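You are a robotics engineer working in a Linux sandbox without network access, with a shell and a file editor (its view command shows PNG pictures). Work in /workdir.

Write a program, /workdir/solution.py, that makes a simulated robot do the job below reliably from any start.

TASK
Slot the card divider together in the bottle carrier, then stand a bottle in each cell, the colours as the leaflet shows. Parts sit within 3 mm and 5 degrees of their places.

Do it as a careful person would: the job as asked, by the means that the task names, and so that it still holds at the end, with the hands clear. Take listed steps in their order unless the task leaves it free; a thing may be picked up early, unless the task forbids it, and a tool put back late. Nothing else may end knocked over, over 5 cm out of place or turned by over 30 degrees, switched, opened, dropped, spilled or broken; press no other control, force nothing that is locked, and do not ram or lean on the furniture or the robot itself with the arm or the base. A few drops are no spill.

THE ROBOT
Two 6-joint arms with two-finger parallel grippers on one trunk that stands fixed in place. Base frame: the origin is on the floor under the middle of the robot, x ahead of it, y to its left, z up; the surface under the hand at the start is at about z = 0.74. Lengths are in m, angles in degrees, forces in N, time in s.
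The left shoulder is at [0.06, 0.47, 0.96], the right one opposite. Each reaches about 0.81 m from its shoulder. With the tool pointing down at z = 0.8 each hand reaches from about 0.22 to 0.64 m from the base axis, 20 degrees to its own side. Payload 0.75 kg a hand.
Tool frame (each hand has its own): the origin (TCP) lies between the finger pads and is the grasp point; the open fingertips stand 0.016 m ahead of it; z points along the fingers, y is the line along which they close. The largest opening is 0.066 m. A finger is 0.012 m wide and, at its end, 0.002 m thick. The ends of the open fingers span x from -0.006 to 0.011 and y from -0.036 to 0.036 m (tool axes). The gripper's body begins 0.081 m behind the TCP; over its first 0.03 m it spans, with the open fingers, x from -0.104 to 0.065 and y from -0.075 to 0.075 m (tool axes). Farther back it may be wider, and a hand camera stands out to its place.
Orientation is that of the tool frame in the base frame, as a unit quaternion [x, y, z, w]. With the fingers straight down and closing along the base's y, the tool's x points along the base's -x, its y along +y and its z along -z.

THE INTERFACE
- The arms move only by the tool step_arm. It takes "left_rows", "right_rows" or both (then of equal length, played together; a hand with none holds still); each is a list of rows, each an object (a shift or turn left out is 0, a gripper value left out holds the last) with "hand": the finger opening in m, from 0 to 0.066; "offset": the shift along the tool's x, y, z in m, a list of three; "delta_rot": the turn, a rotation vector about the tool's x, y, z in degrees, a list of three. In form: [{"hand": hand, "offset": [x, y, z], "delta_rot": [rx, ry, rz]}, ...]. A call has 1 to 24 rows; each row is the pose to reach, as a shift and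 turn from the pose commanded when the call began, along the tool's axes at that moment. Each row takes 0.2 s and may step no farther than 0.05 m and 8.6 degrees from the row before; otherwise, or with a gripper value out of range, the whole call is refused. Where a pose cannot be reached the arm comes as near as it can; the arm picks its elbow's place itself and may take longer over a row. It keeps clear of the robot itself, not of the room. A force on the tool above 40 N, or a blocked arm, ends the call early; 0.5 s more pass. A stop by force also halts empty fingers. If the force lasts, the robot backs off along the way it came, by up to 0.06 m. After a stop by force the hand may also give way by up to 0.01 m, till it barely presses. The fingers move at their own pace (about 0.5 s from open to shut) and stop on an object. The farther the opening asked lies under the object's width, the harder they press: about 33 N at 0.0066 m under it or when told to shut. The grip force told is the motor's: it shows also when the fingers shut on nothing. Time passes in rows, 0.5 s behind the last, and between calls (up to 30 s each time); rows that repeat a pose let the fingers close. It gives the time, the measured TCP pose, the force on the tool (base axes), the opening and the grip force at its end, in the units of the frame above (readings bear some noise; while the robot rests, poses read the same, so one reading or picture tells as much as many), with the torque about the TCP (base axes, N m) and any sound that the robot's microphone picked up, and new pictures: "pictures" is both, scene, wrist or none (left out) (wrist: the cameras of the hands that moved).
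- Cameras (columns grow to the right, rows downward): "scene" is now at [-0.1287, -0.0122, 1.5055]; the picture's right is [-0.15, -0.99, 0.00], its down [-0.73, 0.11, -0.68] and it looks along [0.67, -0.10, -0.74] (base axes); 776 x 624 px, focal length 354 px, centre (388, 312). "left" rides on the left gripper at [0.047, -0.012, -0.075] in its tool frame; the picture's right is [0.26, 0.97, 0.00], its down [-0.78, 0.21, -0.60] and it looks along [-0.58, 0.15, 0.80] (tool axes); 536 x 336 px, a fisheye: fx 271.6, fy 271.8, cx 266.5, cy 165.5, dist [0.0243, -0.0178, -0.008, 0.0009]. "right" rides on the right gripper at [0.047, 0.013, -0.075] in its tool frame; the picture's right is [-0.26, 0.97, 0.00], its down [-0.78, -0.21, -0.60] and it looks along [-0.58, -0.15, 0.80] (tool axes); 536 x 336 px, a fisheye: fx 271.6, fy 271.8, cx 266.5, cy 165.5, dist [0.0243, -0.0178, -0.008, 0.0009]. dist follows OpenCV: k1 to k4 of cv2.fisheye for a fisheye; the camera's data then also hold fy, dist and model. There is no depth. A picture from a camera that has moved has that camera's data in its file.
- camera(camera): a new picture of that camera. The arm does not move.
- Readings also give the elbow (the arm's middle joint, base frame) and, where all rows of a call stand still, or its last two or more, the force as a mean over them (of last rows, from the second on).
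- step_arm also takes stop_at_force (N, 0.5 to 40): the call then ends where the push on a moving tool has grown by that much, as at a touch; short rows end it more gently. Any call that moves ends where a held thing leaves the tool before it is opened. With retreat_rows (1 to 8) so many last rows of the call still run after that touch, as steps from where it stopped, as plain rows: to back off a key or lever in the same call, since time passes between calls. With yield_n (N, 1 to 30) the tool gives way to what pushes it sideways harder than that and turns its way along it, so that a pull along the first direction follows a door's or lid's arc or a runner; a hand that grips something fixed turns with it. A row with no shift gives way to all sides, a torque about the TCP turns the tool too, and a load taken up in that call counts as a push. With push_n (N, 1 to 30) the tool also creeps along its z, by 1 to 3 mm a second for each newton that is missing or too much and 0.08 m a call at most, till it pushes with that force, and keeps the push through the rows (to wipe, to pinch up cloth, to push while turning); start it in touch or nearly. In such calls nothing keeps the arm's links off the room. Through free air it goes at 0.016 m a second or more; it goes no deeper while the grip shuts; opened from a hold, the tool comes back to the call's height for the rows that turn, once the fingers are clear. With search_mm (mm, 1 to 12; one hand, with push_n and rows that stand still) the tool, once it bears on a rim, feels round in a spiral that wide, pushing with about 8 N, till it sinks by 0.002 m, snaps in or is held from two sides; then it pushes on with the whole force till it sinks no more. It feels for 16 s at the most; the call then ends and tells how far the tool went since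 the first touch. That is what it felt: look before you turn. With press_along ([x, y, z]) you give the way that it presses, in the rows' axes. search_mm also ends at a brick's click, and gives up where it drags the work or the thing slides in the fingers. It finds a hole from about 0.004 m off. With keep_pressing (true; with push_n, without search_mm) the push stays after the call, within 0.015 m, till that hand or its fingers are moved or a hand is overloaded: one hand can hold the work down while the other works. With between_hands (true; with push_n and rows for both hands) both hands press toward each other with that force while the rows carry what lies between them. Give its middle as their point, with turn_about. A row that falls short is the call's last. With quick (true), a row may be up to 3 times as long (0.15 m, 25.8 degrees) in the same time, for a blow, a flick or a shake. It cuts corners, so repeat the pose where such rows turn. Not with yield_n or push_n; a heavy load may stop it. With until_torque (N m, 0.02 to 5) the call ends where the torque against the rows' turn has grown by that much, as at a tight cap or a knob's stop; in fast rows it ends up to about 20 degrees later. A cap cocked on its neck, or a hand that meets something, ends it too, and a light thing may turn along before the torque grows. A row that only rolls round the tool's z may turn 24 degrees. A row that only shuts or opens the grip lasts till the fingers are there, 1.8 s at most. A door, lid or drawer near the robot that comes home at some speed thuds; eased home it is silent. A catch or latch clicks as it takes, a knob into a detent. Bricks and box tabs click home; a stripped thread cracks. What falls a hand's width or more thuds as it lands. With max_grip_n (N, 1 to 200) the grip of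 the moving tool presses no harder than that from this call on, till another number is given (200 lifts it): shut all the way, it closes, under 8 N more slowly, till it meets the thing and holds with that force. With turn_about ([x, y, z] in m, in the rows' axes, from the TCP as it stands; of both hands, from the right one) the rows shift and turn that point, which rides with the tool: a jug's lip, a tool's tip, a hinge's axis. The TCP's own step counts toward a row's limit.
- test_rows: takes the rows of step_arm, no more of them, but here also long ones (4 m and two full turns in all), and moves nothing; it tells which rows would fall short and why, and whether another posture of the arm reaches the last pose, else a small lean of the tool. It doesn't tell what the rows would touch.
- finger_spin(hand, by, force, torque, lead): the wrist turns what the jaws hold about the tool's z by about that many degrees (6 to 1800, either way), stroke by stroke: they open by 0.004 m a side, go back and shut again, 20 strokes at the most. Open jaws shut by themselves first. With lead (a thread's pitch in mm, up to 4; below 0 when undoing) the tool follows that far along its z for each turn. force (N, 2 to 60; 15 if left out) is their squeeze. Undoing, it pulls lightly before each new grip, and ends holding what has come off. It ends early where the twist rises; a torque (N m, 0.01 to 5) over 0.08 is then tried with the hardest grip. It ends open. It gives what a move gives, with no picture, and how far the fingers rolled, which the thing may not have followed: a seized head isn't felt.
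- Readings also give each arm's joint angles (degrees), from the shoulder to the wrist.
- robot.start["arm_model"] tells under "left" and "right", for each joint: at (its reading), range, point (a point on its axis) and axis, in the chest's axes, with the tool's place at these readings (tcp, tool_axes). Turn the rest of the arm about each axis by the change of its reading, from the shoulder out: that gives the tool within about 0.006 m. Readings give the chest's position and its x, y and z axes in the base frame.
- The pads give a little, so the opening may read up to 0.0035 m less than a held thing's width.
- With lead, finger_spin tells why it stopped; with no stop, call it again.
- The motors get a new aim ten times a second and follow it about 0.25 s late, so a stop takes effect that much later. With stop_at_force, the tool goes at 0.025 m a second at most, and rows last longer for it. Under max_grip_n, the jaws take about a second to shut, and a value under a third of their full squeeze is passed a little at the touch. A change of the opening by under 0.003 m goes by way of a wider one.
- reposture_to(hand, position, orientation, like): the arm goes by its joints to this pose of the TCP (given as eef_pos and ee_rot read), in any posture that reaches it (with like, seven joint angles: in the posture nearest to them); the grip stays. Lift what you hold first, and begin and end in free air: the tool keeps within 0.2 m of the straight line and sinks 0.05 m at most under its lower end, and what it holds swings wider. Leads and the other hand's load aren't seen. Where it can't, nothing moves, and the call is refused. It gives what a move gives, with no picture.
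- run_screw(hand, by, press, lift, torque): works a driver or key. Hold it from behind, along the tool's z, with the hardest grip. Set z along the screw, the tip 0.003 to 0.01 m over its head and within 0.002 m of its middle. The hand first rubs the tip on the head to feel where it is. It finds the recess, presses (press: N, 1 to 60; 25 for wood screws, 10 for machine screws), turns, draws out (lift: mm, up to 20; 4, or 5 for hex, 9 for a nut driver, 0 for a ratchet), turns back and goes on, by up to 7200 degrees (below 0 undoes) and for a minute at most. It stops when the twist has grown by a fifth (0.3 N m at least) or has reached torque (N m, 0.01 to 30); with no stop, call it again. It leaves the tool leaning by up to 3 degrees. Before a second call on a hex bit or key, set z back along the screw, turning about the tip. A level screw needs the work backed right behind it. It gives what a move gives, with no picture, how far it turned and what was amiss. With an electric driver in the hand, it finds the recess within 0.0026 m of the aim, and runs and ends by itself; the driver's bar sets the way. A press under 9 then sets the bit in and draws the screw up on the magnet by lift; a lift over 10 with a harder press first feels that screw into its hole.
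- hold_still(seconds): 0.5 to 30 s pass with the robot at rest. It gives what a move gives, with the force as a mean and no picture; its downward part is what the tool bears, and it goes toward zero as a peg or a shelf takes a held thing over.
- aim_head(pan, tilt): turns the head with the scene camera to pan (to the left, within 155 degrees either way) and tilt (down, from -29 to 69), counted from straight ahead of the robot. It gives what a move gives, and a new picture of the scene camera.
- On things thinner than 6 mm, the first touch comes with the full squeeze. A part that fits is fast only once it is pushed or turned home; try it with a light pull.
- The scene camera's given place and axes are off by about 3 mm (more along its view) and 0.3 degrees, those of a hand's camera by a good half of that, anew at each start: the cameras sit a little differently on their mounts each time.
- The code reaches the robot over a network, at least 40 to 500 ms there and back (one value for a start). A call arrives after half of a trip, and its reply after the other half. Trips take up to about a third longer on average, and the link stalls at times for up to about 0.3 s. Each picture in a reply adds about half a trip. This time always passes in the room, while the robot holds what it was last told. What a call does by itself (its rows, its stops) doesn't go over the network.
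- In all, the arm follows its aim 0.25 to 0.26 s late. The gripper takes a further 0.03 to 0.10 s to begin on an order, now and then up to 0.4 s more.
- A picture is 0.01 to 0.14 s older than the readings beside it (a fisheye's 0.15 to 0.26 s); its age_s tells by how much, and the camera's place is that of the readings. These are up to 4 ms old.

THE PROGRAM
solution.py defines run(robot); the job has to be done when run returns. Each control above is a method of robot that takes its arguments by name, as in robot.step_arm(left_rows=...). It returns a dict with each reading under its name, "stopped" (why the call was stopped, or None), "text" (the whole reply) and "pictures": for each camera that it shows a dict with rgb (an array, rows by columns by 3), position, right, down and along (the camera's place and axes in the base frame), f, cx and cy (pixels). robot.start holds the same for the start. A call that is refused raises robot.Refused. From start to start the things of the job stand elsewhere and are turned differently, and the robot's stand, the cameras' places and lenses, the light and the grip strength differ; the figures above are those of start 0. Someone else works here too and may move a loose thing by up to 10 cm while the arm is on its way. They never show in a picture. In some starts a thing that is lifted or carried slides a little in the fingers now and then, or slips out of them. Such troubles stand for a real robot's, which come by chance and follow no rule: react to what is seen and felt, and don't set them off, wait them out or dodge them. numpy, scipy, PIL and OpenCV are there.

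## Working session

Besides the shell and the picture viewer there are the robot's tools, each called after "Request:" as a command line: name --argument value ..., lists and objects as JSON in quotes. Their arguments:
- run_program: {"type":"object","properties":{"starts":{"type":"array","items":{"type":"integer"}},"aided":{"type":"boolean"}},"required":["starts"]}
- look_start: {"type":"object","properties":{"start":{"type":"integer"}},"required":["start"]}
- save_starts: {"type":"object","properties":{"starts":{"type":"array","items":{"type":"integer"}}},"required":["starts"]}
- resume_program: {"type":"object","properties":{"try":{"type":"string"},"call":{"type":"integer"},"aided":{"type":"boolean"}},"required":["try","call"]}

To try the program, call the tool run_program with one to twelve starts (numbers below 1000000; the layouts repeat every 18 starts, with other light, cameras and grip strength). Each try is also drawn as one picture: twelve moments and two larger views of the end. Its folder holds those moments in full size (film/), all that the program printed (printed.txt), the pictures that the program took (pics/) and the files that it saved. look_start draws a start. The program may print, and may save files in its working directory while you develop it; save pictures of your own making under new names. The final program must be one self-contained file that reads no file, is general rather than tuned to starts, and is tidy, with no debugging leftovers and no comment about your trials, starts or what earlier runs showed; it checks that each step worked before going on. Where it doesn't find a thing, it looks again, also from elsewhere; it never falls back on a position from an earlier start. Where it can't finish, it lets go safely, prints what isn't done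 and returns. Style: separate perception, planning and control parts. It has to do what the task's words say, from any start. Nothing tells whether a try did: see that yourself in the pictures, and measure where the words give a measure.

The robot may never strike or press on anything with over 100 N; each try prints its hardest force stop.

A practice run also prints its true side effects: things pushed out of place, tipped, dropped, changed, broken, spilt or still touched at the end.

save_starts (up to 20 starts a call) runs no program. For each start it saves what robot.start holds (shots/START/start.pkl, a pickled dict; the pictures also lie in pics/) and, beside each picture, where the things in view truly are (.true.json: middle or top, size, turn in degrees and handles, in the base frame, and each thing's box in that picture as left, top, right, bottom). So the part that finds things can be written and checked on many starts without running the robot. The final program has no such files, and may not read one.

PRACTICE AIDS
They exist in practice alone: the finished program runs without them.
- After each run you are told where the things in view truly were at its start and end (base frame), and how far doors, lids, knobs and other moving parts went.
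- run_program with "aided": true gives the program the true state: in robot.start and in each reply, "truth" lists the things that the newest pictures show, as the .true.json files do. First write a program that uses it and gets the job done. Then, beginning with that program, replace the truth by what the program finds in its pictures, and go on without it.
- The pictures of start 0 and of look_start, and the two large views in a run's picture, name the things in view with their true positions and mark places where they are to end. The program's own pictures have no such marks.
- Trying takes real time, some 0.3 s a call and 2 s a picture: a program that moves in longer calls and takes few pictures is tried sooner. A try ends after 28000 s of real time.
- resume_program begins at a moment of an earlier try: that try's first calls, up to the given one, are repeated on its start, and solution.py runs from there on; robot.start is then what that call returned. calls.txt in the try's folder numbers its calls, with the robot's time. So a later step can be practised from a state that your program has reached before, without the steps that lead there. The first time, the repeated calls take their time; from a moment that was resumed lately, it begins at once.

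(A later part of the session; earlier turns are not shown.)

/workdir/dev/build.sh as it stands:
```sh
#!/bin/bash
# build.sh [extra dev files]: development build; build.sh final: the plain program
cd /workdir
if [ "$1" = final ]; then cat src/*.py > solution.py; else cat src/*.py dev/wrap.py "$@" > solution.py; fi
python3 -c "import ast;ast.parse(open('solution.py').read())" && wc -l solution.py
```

```bash
cd /workdir && cat src/g_skills.py
```

```text
# ======================================================================================================================
# Control: both arms and the cameras
# ======================================================================================================================

class Rig:
    """Moves the arms among the things and past each other, and looks with the cameras."""

    def __init__(self, robot, table):
        self.robot, self.table = robot, table
        self.arms = [Arm(robot, side) for side in SIDES]
        self.surveyed = False

    def arm_at(self, station):
        return next(arm for arm in self.arms if arm.chain is station.chain)

    def other(self, arm):
        return next(other for other in self.arms if other is not arm)

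    def room(self, arm):
        """Till all parts are found, a bottle may stand anywhere."""
        level = TABLE if self.surveyed else TABLE + BOTTLE_HEIGHT
        return Room(self.table.things(arm.load), self.other(arm).balls(), level)

    def route(self, arm, goal):
        balls = arm.tool_balls() if arm.load else np.r_[arm.tool_balls(), hand_balls(WIDE_OPEN)]
        upright = bool(arm.load) and arm.load.kind == "bottle"
        path = plan_route(arm.chain, arm.q, goal, balls, self.room(arm), upright)
        return plan_route(arm.chain, arm.q, goal, balls, self.room(arm)) if path is None and upright else path

    def travel(self, arm, goal, right_of_way=True):
        """Bring the arm to a posture, an empty hand wide open; with right of way the other arm is parked if need be."""
        path = self.route(arm, goal)
        if path is None and right_of_way:
            self.park(self.other(arm))
            path = self.route(arm, goal)
        if path is None:
            raise Trouble(f"the {arm.side} arm has no free way")
        arm.follow(path, None if arm.load else WIDE_OPEN)

    def park(self, arm, right_of_way=False):
        goal = parked(arm.chain, arm.q)
        if travel(arm.q, goal) > 5 * DEG:
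            self.travel(arm, goal, right_of_way)

    def approach(self, station):
        """Clear the station of the other arm and go to its top."""
        arm = self.arm_at(station)
        other = self.other(arm)
        if not other.load and Room([], other.balls(), level=0).clearance(*station.swept(WIDE_OPEN)).min() < 0.025:
            self.park(other, right_of_way=True)
        self.travel(arm, station.joints[-1], not other.load)
        return arm

    def scene_view(self):
        picture = self.robot.camera(camera="scene")["pictures"]["scene"]
        centres, radii = joined([arm.balls() for arm in self.arms])
        return View(picture["rgb"], Lens(picture), frame_of(picture), self.table.things(), (centres, radii + 0.01))

    def hand_views(self, arms):
        reply = self.robot.hold_still(seconds=0.5)
        for arm in self.arms:
            arm.chain.slack = np.eye(4)
            arm.note(reply)
        return [View(self.robot.camera(camera=arm.side)["pictures"][arm.side]["rgb"], arm.calibration.lens,
                     arm.calibration.camera_pose(arm.q, arm.chain.errors), self.table.things(),
                     self.other(arm).balls(), arm.opening) for arm in arms]

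    def look(self, arms, things, plays=(), sought=()):
        """Take a picture with each arm's camera and bring the things, the loads and the arms into line with them."""
        views, holders = self.hand_views(arms), [arm for arm in arms if arm.load]
        expected = [view.pose for view in views]
        own = [arm.calibration.play(arm.q, [view, arm.load] if arm.load else [view]) for arm, view in zip(arms, views)]
        things, plays = [*(arm.load for arm in holders), *things], [*own, *plays, *(a.load_play() for a in holders)]
        others, carrier = self.table.things(), self.table.carrier
        if not locate(views, things, plays, others, sought):
            raise NotSeen("not seen where expected: " + " or ".join(thing.name for thing in sought))
        for arm, view, T, play in zip(arms, views, expected, own):
            if carrier in things and support([view], carrier, others) > 0.7:
                arm.calibration.learn(arm.q, T, view.pose, play)
            arm.calibration.pin(arm.q, view.pose)
        for arm in holders:
            by_the_cap = arm.load.kind == "bottle" and not arm.load.fallen
            if by_the_cap and len(views) > 1 and arm.load.pose[2, 3] > TABLE + STRIP_HEIGHT:
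                find_swing(views, arm.load, self.table.things(arm.load))
            arm.in_hand = inverse(arm.pose) @ arm.load.pose
        return views


# ======================================================================================================================
# Control: skills
# ======================================================================================================================

RIM = SIZE["carrier"][2] - FLOOR
END_PLAY = 0.5 * MM
HOVER = 1.5 * MM
HELD_UP = 3.6 * MM
# How high over its place a load is first looked at.
FIRST_LOOK = {"long": 0.073, "short": 0.104, "bottle": 0.125}


def shut_on(arm, thing, station):
    arm.grip(0.0)
    if not arm.feels(thing):
        arm.grip(station.opening)
        raise Trouble(f"the {arm.side} hand missed the {thing.name}")


def close_on(arm, thing, way, station):
    """From just above, shut the fingers on a thing; `way` turns its frame to that in which the grasp is given.
    Gives the tool's pose before they shut."""
    grasp = station.grasp
    arm.settle(thing.pose @ way @ grasp, np.zeros(3), 1.8 * MM)
    unloaded = arm.pose
    shut_on(arm, thing, station)
    # The pads centre the thing and square it, so only its place in their plane is left over.
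    offset = twist_between(inverse(grasp), inverse(arm.pose) @ thing.pose @ way, np.zeros(3))
    arm.load, arm.in_hand = thing, twisted(inverse(grasp), offset * [1, 0, 1, 0, 1, 0], np.zeros(3))
    return unloaded


def pinch_tab(arm, strip, way, station):
    """A lying strip is too wide for the hand: run one fingertip into a slot and pinch the tab beside it."""
    frame = strip.pose @ way
    down, inward = (OVER_CARD + 3 * MM) * Y, np.sign(STRIP_HEIGHT / 2 - station.grasp[2, 3]) * 0.018 * Z
    arm.settle(frame @ station.grasp, FINGERTIP, 0.8 * MM)
    arm.glide(*(frame @ shifted(station.grasp, shift) for shift in (down, down + inward)), step=3 * MM)
    shut_on(arm, strip, station)
    arm.load, arm.in_hand = strip, inverse(arm.pose) @ frame


def check_load(arm):
    if not arm.feels(arm.load):
        raise Trouble(f"the {arm.load.name} has left the {arm.side} hand")


def draw_out(arm, unloaded):
    """Pull a strip out of its stand. It would bind there if it pushed the fingers aside, so they hold against that."""
    aim, counter = unloaded, unloaded @ inverse(arm.pose)
    for _ in range(3):
        aim = counter @ aim
        aim[2, 3] = unloaded[2, 3]
        arm.glide(aim, shifted(aim, RISES[1] * Z), step=5 * MM)
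        if arm.pose[2, 3] > unloaded[2, 3] + SIZE["stand"][2] + 2 * MM:
            return
    raise Trouble(f"the {arm.load.name} binds in its stand")


def take(rig, thing, station):
    way = inverse(thing.pose) @ station.pose
    arm = rig.approach(station)
    rig.look([arm], [thing], [loose_play(thing, 5 * MM, 2 * DEG)], [thing])
    arm.move_over(thing.pose @ way @ station.grasp, RISES[-1], 0.035, station.opening)
    rig.look([arm], [thing], [loose_play(thing, 3 * MM, DEG)], [thing])
    unloaded = (pinch_tab if thing.fallen and thing.kind in STRIPS else close_on)(arm, thing, way, station)
    try:
        if thing.kind in STRIPS and not thing.fallen:
            draw_out(arm, unloaded)
        arm.rise(station.pose[2, 3] + RISES[-1] - thing.pose[2, 3])
    except Trouble:
        if thing.pose[2, 3] < station.pose[2, 3] + RISES[1]:
            arm.let_go(station.opening)
        raise
    check_load(arm)


def hand_over(rig, giving, taking):
    giver = rig.approach(giving)
    giver.move_over(giving.pose @ giving.grasp, RISES[2], 0.0)
    taker, part, way = rig.approach(taking), giver.load, inverse(giving.pose) @ taking.pose
    check_load(giver)
    rig.look([taker, giver], [], [], [part])
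    taker.move_over(part.pose @ way @ taking.grasp, RISES[2], RISES[1], taking.opening)
    close_on(taker, part, way, taking)
    back, up = (0.1, 0.0) if part.fallen else (0.04, 0.03)
    part.fallen = False
    giver.let_go(giving.opening)
    giver.glide(shifted(giver.pose @ pose(-back * Z), up * Z))
    check_load(taker)


def set_down(rig, station):
    arm = rig.approach(station)
    thing = arm.load
    arm.move_over(station.pose @ station.grasp, RISES[-1], RISES[1])
    check_load(arm)
    rig.look([arm], [], [], [thing])
    arm.glide(shifted(station.pose, 6 * MM * Z) @ inverse(arm.in_hand))
    arm.glide(shifted(station.pose, -2 * MM * Z) @ inverse(arm.in_hand), step=3 * MM)
    arm.let_go(station.opening)
    thing.pose = station.pose
    arm.rise(RISES[3])
    rig.look([arm], [thing], [sliding(thing, 3 * MM)], [thing])


def post_watcher(rig, arm, station):
    """Bring the free hand's camera to where it sees the load over its place; the arms that can look at it."""
    watcher, table = rig.other(arm), rig.table
    hovering = replace(arm.load, pose=shifted(station.pose, max(FIRST_LOOK[arm.load.kind] - 0.025, 0.08) * Z))
    goal = plan_watch(watcher.calibration, watcher.q, hovering, table.carrier, table.things(arm.load),
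                      station.swept(arm.opening))
    if goal is None or rig.route(watcher, goal) is None:
        return [arm]
    rig.travel(watcher, goal, right_of_way=False)
    return [arm, watcher]


class Insertion:
    """Brings a hand's load home in the carrier. Targets are poses of the load in the carrier's frame."""

    def __init__(self, rig, station, place):
        self.rig, self.table, self.station, self.place = rig, rig.table, station, place
        self.opening = station.opening
        self.home = inverse(rig.table.carrier.pose) @ station.pose
        self.arm = rig.approach(station)
        self.part = self.arm.load
        self.eyes = post_watcher(rig, self.arm, station)

    def tool_at(self, target):
        return self.table.in_carrier(target) @ inverse(self.arm.in_hand)

    def measure(self):
        check_load(self.arm)
        self.rig.look(self.eyes, self.table.landmarks, [self.table.carrier_play()], [self.table.carrier, self.part])

    def miss(self, target):
        """How far the ends of the load's foot are from where the target has them, along the carrier's axes."""
        foot = np.outer([-0.5, 0.5], X * SIZE[self.part.kind][0])
        return carry(inverse(self.table.carrier.pose) @ self.part.pose, foot) - carry(target, foot)

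    def align(self, target):
        """In free air: look, and bring the load to the target, till a look finds it nearly there."""
        for _ in range(4):
            self.measure()
            if np.abs(self.miss(target) * [1, 1, 0.2]).max() < 4 * MM:
                return
            self.arm.glide(self.tool_at(target))
        raise Trouble(f"the {self.part.name} does not come to rest over the {self.place.name}")

    def lower(self, start, *targets):
        """Go through the targets; where the load does not get there, go back to the start and try again."""
        allowance = np.zeros(3)
        for _ in range(4):
            self.arm.glide(*(self.tool_at(shifted(T, allowance)) for T in (start, *targets)), step=5 * MM)
            miss = self.miss(targets[-1])
            if max(np.abs(miss[:, :2]).max(), miss[:, 2].max()) < HELD_UP:
                return
            allowance[:2] -= LEARNING * miss[:, :2].mean(0).clip(-3 * MM, 3 * MM)
        raise Trouble(f"the {self.part.name} is blocked on its way into the {self.place.name}")

    def descend(self, start, *stages):
        """Lower by stages, each of which ends shortly past an edge that the load may meet."""
        for stage in stages:
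            self.lower(start, *stage)
            start = stage[-1]

    def above(self, height, aside=(0, 0)):
        return shifted(self.home, [*aside, height])

    def nosing(self, depth, gap, tail=10 * MM):
        """The strip with its far corner so deep under the rim and so far from the wall, its near one higher by tail."""
        length = SIZE[self.part.kind][0]
        corner = [length / 2 + END_PLAY - gap - max(depth, 0) * tail / length, 0, RIM - depth]
        return self.home @ pose(corner, rot(Y, np.arcsin(tail / length))) @ pose(-length / 2 * X)

    def slot_strip(self):
        """The far corner goes into its groove and up to the wall; then the near end has room to swing in."""
        poised = self.nosing(-5 * MM, 2.3 * MM)
        if self.part.kind == "short":
            over_slot = self.above(STRIP_HEIGHT + 6 * MM)
            self.align(over_slot)
            self.descend(over_slot, [self.above(STRIP_HEIGHT - 9 * MM)], [poised])
            self.measure()
        else:
            self.align(poised)
        back = -END_PLAY * self.home[:2, 0]
        self.descend(poised, [self.nosing(3 * MM, 2.3 * MM), self.nosing(6 * MM, -1.3 * MM)],
                     [self.nosing(7 * MM, -1.5 * MM, 0.0)],
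                     [self.nosing(14 * MM, -1.5 * MM, 0.0), self.above(0.025, back), self.above(HOVER, back)])

    def stand_bottle(self):
        """The foot passes the divider's top a little outward, and then the lower rim along the divider."""
        x, y = self.place.offset[:2, 3]
        outward = np.array([np.sign(x) * (abs(x) > PITCH), np.sign(y)]) * MM
        poised = self.above(STRIP_HEIGHT + 0.01, 3 * outward)
        self.align(poised)
        self.descend(poised, [self.above(STRIP_HEIGHT - 7 * MM, 3 * outward)],
                     [self.above(RIM + 8 * MM, -2.2 * outward), self.above(RIM - 7 * MM, -2.2 * outward)],
                     [self.above(HOVER + RUN_UP + 3 * MM)])

    def check_depth(self):
        self.measure()
        miss = self.miss(self.home)
        if np.abs(miss[:, :2]).max() > 7 * MM or miss[:, 2].max() > (0.022 if self.part.kind == "bottle" else 7 * MM):
            raise Trouble(f"the {self.part.name} has not gone home in the {self.place.name}")

    def release(self):
        """Let go of the load, a bottle centred just over the floor, and see how it sits."""
        arm, part, table = self.arm, self.part, self.table
        if part.kind == "bottle":
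            arm.settle(self.tool_at(self.above(HOVER)), carry(arm.in_hand, 0.02 * Z), 1.1 * MM, tries=6)
        arm.let_go(self.opening)
        part.pose = table.in_carrier(self.home)
        arm.rise(RISES[3])
        arm.grip(WIDE_OPEN)
        seat = (sliding(part, 2 * MM) if part.kind == "bottle"
                else play_in(part.pose, [part], np.array([1, 1, 2]) * MM, np.array([1, 1, 0.5]) * DEG))
        riding = sliding(table.carrier, 2 * MM, 0.7 * DEG, [*table.seated, part])
        self.rig.look(self.eyes, [part, *table.landmarks], [riding, seat], [table.carrier, part])

    def grip_again(self):
        self.arm.move_over(self.part.pose @ self.station.grasp, RISES[3], RISES[1], self.opening)
        close_on(self.arm, self.part, np.eye(4), self.station)
        if self.part.kind in STRIPS:
            self.lower(self.above(2 * HOVER), self.home)

    def carry_out(self):
        arm, part, table = self.arm, self.part, self.table
        arm.move_over(self.tool_at(self.home), RISES[-1], FIRST_LOOK[part.kind])
        if part.kind == "bottle":
            self.stand_bottle()
        else:
            self.slot_strip()
        self.check_depth()
        self.release()
        for tolerance in np.array([1.8, 1.8, 2.0, 2.2, 2.5]) * MM:
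            if not table.sits_right(part, self.place, tolerance):
                self.grip_again()
                self.release()
        if not table.sits_right(part, self.place):
            raise Trouble(f"the {part.name} does not sit right in the {self.place.name}")
        table.loose.remove(part)
        self.place.part = part
```

```bash
cd /workdir && cat src/h_job.py; cat runs/019_start106/printed.txt | head -60; ls runs/019_start106
```

```text
# ======================================================================================================================
# Control: the job
# ======================================================================================================================

HEAD_AIMS = [(-6, 50), (12, 46), (-22, 54)]
OVERVIEWS = {"left": [(0.42, 0.28), (0.62, 0.28), (0.62, 0.05)],
             "right": [(0.33, -0.1), (0.62, -0.14), (0.62, -0.42), (0.36, -0.42)]}
CALIBRATION_VIEWS = 5
MOST_STEPS, MOST_TROUBLES = 150, 6


class Job:
    def __init__(self, robot):
        self.robot, self.table = robot, Table()
        self.rig = Rig(robot, self.table)
        self.scene = None
        self.surveys = 0
        # The part that a hand last went for, and the station at which it did.
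        self.part = self.source = None

    def park_arms(self):
        for arm in self.rig.arms:
            self.rig.park(arm, right_of_way=True)

    def find_carrier(self):
        """With the arms out of the way, find the carrier in the scene camera, turning the head if need be."""
        self.park_arms()
        for pan, tilt in HEAD_AIMS:
            self.robot.aim_head(pan=pan, tilt=tilt)
            self.scene = self.rig.scene_view()
            if self.table.find_fixtures([self.scene]):
                return
        raise NotSeen("the carrier or the leaflet is not to be seen")

    def calibrate(self, arm):
        """Look at the carrier from several postures to learn how the arm truly stands."""
        views = []
        for _ in range(2 * CALIBRATION_VIEWS):
            if len(arm.calibration.sightings) >= CALIBRATION_VIEWS:
                return views
            goal = plan_calibration_view(arm.calibration, arm.q, self.table.carrier, self.rig.room(arm))
            if goal is not None:
                self.rig.travel(arm, goal)
                views += self.rig.look([arm], self.table.landmarks, [], [self.table.carrier])
        raise Trouble(f"the {arm.side} hand's camera does not show the carrier well enough")

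    def overview(self, arm):
        """Pictures of the arm's half of the table, from somewhat other places at each survey."""
        views, table = [], self.table
        aside = rot(Z, 2.4 * self.surveys) @ X * min(self.surveys, 1) * 0.05
        for x, y in OVERVIEWS[arm.side]:
            aim = aside + [x, y, TABLE + 0.06]
            goal = plan_overview(arm.calibration, arm.q, aim, table.carrier, self.rig.room(arm))
            if goal is not None:
                self.rig.travel(arm, goal)
                views += self.rig.look([arm], table.landmarks, [table.carrier_play()])
        return views

    def survey(self):
        """Find all parts with the hands' cameras, looking again from elsewhere while one is missing."""
        table, views = self.table, []
        self.find_carrier()
        for _ in range(3):
            for arm in reversed(self.rig.arms):
                self.rig.park(self.rig.other(arm), right_of_way=True)
                views += self.calibrate(arm) + self.overview(arm)
            self.surveys += 1
            table.take_stock(views, self.scene)
            if self.surveys > 1:
                table.add_dropped(views, self.scene)
            if not table.lacking():
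                self.rig.surveyed = True
                return
        raise Trouble("no part found for the " + ", ".join(place.name for place in table.lacking()))

    def holding(self):
        """The load of the hand that has one, and how that hand stands."""
        arm = next((arm for arm in self.rig.arms if arm.load), None)
        return (arm.load, Station(arm.chain, arm.load.pose, inverse(arm.in_hand), arm.q[None])) if arm else (None, None)

    def spots(self):
        things = self.table.things(self.holding()[0])
        return [spot for spot in free_spots(things) if looks_bare(self.scene, spot, things)]

    def step(self):
        """Do the one thing that brings the next open place nearer to being filled."""
        rig, table = self.rig, self.table
        for arm in rig.arms:
            arm.chain.slack = np.eye(4)
        load, held = self.holding()
        plan = plan_step([arm.chain for arm in rig.arms], table, self.spots(), load, held)
        if plan is None:
            raise Trouble(f"no way to fill the {table.open_places[0].name}")
        thing, place, legs = plan
        if not load:
            self.part, self.source = thing, legs[0].start
            take(rig, thing, self.source)
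        elif len(legs) == 1 and place:
            Insertion(rig, legs[0].end, place).carry_out()
        elif thing.kind == "bottle" and not thing.fallen:
            set_down(rig, legs[0].end)
        else:
            hand_over(rig, legs[0].end, legs[1].start)

    def lift_hands(self):
        for arm in self.rig.arms:
            if arm.load and not arm.feels(arm.load):
                self.table.forget(arm.load)
                arm.let_go(OPENING_INSIDE[arm.load.kind])
            lowest = arm.load.pose[2, 3] if arm.load else arm.pose[2, 3] - 0.03
            if lowest < TABLE + RISES[-1] - 0.01:
                arm.rise(TABLE + RISES[-1] - lowest)
            arm.anchor()

    def put_down(self):
        """Put a strip or a fallen part back where the hand took it; stand any other load on a free spot."""
        load, held = self.holding()
        if not load:
            return
        if held.chain is self.source.chain and (load.fallen or load.kind in STRIPS):
            set_down(self.rig, self.source)
            return
        legs = plan_aside([held.chain], self.table, load, self.spots(), held)
        if legs:
            set_down(self.rig, legs[0].end)

    def recover(self, trouble):
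        """Lift the hands clear. A bottle in hand is put down for a new grip; with empty hands all is surveyed anew."""
        self.lift_hands()
        load = self.holding()[0]
        if not load:
            self.table.forget(self.part)
            self.rig.surveyed = False
            return
        if load.kind == "bottle" and not load.fallen:
            self.put_down()
        if isinstance(trouble, NotSeen):
            self.find_carrier()

    def work(self):
        """Fill the places one by one; give up where one and the same place has seen too many troubles."""
        troubles, trouble = Counter(), Trouble()
        for _ in range(MOST_STEPS):
            places = self.table.open_places
            if not places or troubles[places[0]] > MOST_TROUBLES:
                break
            try:
                if trouble:
                    self.recover(trouble)
                trouble = None
                if self.rig.surveyed:
                    self.step()
                else:
                    self.survey()
            except (Trouble, self.robot.Refused) as error:
                print(f"Trouble: {error}.")
                trouble = error
                troubles[places[0]] += 1

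    def finish(self):
        """Put down what a hand still holds, take the hands away, and tell how far the job is done."""
        for action in (self.lift_hands, self.put_down, self.park_arms):
            try:
                action()
            except (Trouble, self.robot.Refused) as error:
                print(f"Trouble: {error}.")
        if self.table.open_places:
            print("Not done: nothing sits in the " + ", ".join(place.name for place in self.table.open_places) + ".")
        else:
            print("Done: the divider and all bottles are in place.")


def run(robot):
    job = Job(robot)
    job.work()
    job.finish()
{'left_eef_pos': [0.437, -0.0505, 0.9709], 'left_wrist_force': [0.9, -1.8, -1.3], 'left_joint angles': [66.1, 51.1, 0.0, 38.0, -44.4, 73.9, -106.4], 'left_gripper_width': 0.0018, 'right_eef_pos': [0.5229, -0.1942, 0.8845], 'right_gripper_width': 0.0661}
[('long ', [0.465, -0.001, 0.787], 0, -90.0, [0.746, 0.828]), ('short', [0.465, -0.002, 0.787], 0, 0.0, [0.746, 0.828]), ('short', [0.466, -0.052, 0.936], 1, 0.0, [0.894, 0.977]), ('short', [0.45, 0.34, 0.781], 0, 0.0, [0.74, 0.822]), ('bottl', [0.465, -0.002, 0.769], 0, -90.0, [0.742, 0.797]), ('leafl', [0.795, 0.005, 0.873], 0, -93.0, [0.74, 1.005])]
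[('long ', [0.465, -0.001, 0.787], 0, -90.0, [0.746, 0.828]), ('short', [0.465, -0.002, 0.787], 0, 0.0, [0.746, 0.828]), ('short', [0.466, -0.052, 0.936], 1, 0.0, [0.894, 0.977]), ('short', [0.45, 0.34, 0.781], 0, 0.0, [0.74, 0.822]), ('bottl', [0.465, -0.002, 0.769], 0, -90.0, [0.742, 0.797]), ('leafl', [0.795, 0.005, 0.873], 0, -93.0, [0.74, 1.005])]
calls.txt
film
film.png
pics
printed.txt
solution.py
```

```bash
cd /workdir && cat runs/017_start106/printed.txt; grep -n "" runs/017_start106/calls.txt | sed -n 1,5p; cat runs/017_start106/calls.txt | wc -l; cat solution.py | sed -n 1,40p
```

```text
Trouble: the short strip is blocked on its way into the right slot.
Done: the divider and all bottles are in place.
1:1 0.9 s reposture_to
2:2 1.9 s reposture_to
3:3 7.1 s step_arm
4:4 11.3 s step_arm
5:5 12.6 s aim_head
604
"""Slot the card divider into the bottle carrier and fill its cells as the leaflet shows.

Parts: geometry (frames, sizes, the arms' kinematics), perception (contour fits, the survey of the table, the leaflet),
planning (clearance, grasps, paths) and control (arm motion, skills, the job).
Lengths are in metres, angles in radians; a pose is a 4 x 4 matrix, a twist is [shift, rotation vector].
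"""
import itertools
from collections import Counter
from dataclasses import dataclass, replace

import cv2
import numpy as np
from scipy.ndimage import map_coordinates, maximum_filter
from scipy.spatial import KDTree
from scipy.spatial.transform import Rotation, Slerp

# ======================================================================================================================
# Geometry
# ======================================================================================================================

MM = 0.001
DEG = np.pi / 180
X, Y, Z = np.eye(3)
SIDES = ("left", "right")

TABLE = 0.74
# A thing's frame is at the middle of its foot, x along its length, z up.
SIZE = {
    "carrier": np.array([0.205, 0.105, 0.055]),
    "mat": np.array([0.2596, 0.1596, 0.002]),
    "long": np.array([0.196, 0.003, 0.082]),
    "short": np.array([0.096, 0.003, 0.082]),
    "stand": np.array([0.040, 0.028, 0.018]),
    "bottle": np.array([0.042, 0.042, 0.138]),
    "leaflet": np.array([0.420, 0.002, 0.297]),
}
STRIPS = ("long", "short")
WALL = 0.004
FLOOR = 0.004
PITCH = 0.05
```

```bash
cd /workdir && tail -45 runs/019_start106/calls.txt; echo; sed -n 165,215p runs/017_start106/calls.txt; ls runs/017_start106/pics | wc -l; ls runs/018_start106; cat runs/018_start106/printed.txt
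```

```text
114 237.0 s step_arm
115 238.3 s hold_still
116 238.6 s camera
117 239.0 s camera
118 241.0 s step_arm
119 243.3 s step_arm
120 244.9 s step_arm
121 246.1 s hold_still
122 246.4 s camera
123 246.9 s camera
124 251.1 s step_arm
125 252.4 s hold_still
126 252.6 s camera
127 255.4 s step_arm
128 256.7 s hold_still
129 256.9 s camera
130 258.9 s step_arm
131 260.4 s step_arm
132 262.8 s step_arm
133 265.4 s step_arm
134 270.9 s step_arm
135 274.7 s step_arm
136 279.7 s step_arm
137 281.6 s step_arm
138 282.8 s hold_still
139 283.1 s camera
140 283.5 s camera
141 285.3 s step_arm
142 286.6 s hold_still
143 286.8 s camera
144 287.3 s camera
145 289.4 s step_arm
146 291.0 s step_arm
147 292.3 s hold_still
148 292.5 s camera
149 292.9 s camera
150 295.1 s step_arm
151 296.7 s step_arm
152 299.7 s step_arm
153 304.1 s step_arm
154 308.6 s step_arm
155 313.0 s step_arm
156 315.8 s step_arm
157 316.1 s camera
158 316.5 s camera

165 326.9 s camera
166 329.6 s step_arm
167 331.2 s step_arm
168 332.4 s hold_still
169 332.8 s camera
170 333.2 s camera
171 335.4 s step_arm
172 337.1 s step_arm
173 340.1 s step_arm
174 341.4 s hold_still
175 341.7 s camera
176 342.4 s camera
177 344.4 s step_arm
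178 346.6 s step_arm
179 348.0 s step_arm
180 349.3 s hold_still
181 349.6 s camera
182 350.1 s camera
183 356.8 s step_arm
184 358.5 s step_arm
185 359.8 s hold_still
186 360.1 s camera
187 363.0 s step_arm
188 364.2 s hold_still
189 364.5 s camera
190 366.6 s step_arm
191 368.2 s step_arm
192 370.4 s step_arm
193 373.0 s step_arm
194 379.2 s step_arm
195 381.2 s step_arm
196 383.4 s step_arm
197 385.2 s step_arm
198 386.5 s hold_still
199 386.8 s camera
200 387.2 s camera
201 389.2 s step_arm
202 390.5 s hold_still
203 390.8 s camera
204 391.2 s camera
205 393.3 s step_arm
206 394.9 s step_arm
207 396.1 s hold_still
208 396.6 s camera
209 397.0 s camera
210 399.3 s step_arm
211 400.9 s step_arm
212 403.8 s step_arm
213 405.1 s hold_still
214 405.4 s camera
215 405.8 s camera
332
calls.txt
film
film.png
log.pkl
pics
printed.txt
solution.py
trace.txt
Done: the divider and all bottles are in place.
```

```bash
cd /workdir && cp solution.py /tmp/final_021.py && cp runs/019_start106/solution.py solution.py && cat solution.py
```

```text
def run(robot):
    s = robot.start
    print({k: s.get(k) for k in ("left_eef_pos", "left_wrist_force", "left_joint angles", "left_gripper_width", "right_eef_pos", "right_gripper_width")})
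    for c in ("left", "right"):
        r = robot.camera(camera=c)
        print([(t["name"][:5], t["centre"], t["tilt"], t["yaw"], t["foot_top_z"]) for t in r["truth"] if "mini" not in t["name"]])
```

Request:
resume_program --try "017_start106" --call 152 --aided true

```text
start 106: the program ran to its end; ended at 301 s after 2 calls; force stops 0; side effects: cross strip is still touched; picture: runs/021_start106/film.png
truly, at the start (base frame, m): long divider strip middle [0.59, 0.28, 0.781], turned -90.0 degrees; short divider strip middle [0.45, 0.2, 0.781], turned 0.0 degrees; short divider strip middle [0.45, 0.27, 0.781], turned 0.0 degrees; short divider strip middle [0.45, 0.34, 0.781], turned 0.0 degrees; miniature bottle middle [0.577, 0.08, 0.809], turned 77.0 degrees; miniature bottle middle [0.545, -0.503, 0.809], turned -25.0 degrees; miniature bottle middle [0.452, -0.551, 0.809], turned -74.0 degrees; miniature bottle middle [0.642, -0.195, 0.809], turned 69.0 degrees; miniature bottle middle [0.56, -0.253, 0.809], turned -34.0 degrees; miniature bottle middle [0.383, -0.254, 0.809], turned 126.0 degrees; miniature bottle middle [0.237, -0.274, 0.809], turned -14.0 degrees; miniature bottle middle [0.624, -0.065, 0.809], turned 20.0 degrees; bottle carrier middle [0.465, 0.0, 0.769], turned -90.0 degrees
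truly, at the end (base frame, m): long divider strip middle [0.466, -0.002, 0.787], turned -90.0 degrees; short divider strip middle [0.466, -0.002, 0.787], turned 0.0 degrees; short divider strip middle [0.467, -0.053, 0.788], turned 0.0 degrees; short divider strip middle [0.45, 0.34, 0.781], turned 0.0 degrees; miniature bottle middle [0.577, 0.08, 0.809], turned 77.0 degrees; miniature bottle middle [0.545, -0.503, 0.809], turned -25.0 degrees; miniature bottle middle [0.452, -0.551, 0.809], turned -74.0 degrees; miniature bottle middle [0.642, -0.195, 0.809], turned 69.0 degrees; miniature bottle middle [0.56, -0.253, 0.809], turned -34.0 degrees; miniature bottle middle [0.383, -0.254, 0.809], turned 126.0 degrees; miniature bottle middle [0.237, -0.274, 0.809], turned -14.0 degrees; miniature bottle middle [0.624, -0.065, 0.809], turned 20.0 degrees; bottle carrier middle [0.466, -0.002, 0.769], turned -90.0 degrees; leaflet middle [0.795, 0.005, 0.873], turned -93.0 degrees
{'left_eef_pos': [0.4385, -0.052, 0.8237], 'left_wrist_force': [-1.3, 1.7, 5.1], 'left_joint angles': [66.1, 59.9, 0.0, 49.5, -50.9, 59.9, -90.1], 'left_gripper_width': 0.0018, 'right_eef_pos': [0.523, -0.1946, 0.8851], 'right_gripper_width': 0.0661}
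[('long ', [0.466, -0.002, 0.787], 0, -90.0, [0.746, 0.828]), ('short', [0.466, -0.002, 0.787], 0, 0.0, [0.746, 0.828]), ('short', [0.467, -0.053, 0.788], 1, 0.0, [0.746, 0.83]), ('short', [0.45, 0.34, 0.781], 0, 0.0, [0.74, 0.822]), ('bottl', [0.466, -0.002, 0.769], 0, -90.0, [0.742, 0.797]), ('leafl', [0.795, 0.005, 0.873], 0, -93.0, [0.74, 1.005])]
[('long ', [0.466, -0.002, 0.787], 0, -90.0, [0.746, 0.828]), ('short', [0.466, -0.002, 0.787], 0, 0.0, [0.746, 0.828]), ('short', [0.467, -0.053, 0.788], 1, 0.0, [0.746, 0.83]), ('short', [0.45, 0.34, 0.781], 0, 0.0, [0.74, 0.822]), ('bottl', [0.466, -0.002, 0.769], 0, -90.0, [0.742, 0.797]), ('leafl', [0.795, 0.005, 0.873], 0, -93.0, [0.74, 1.005])]
```

```bash
cd /workdir && cp /tmp/final_021.py solution.py && ls runs | tail -2
```

```text
020_start109
021_start106
```

```bash
cd /workdir && dev/build.sh final && md5sum solution.py /tmp/final_021.py && grep -n "truth\|open(\|np.load\|pickle" solution.py
```

```text
2213 solution.py
e2e6d7dbcaa4fb9ff937306ff963b110  solution.py
e2e6d7dbcaa4fb9ff937306ff963b110  /tmp/final_021.py
```

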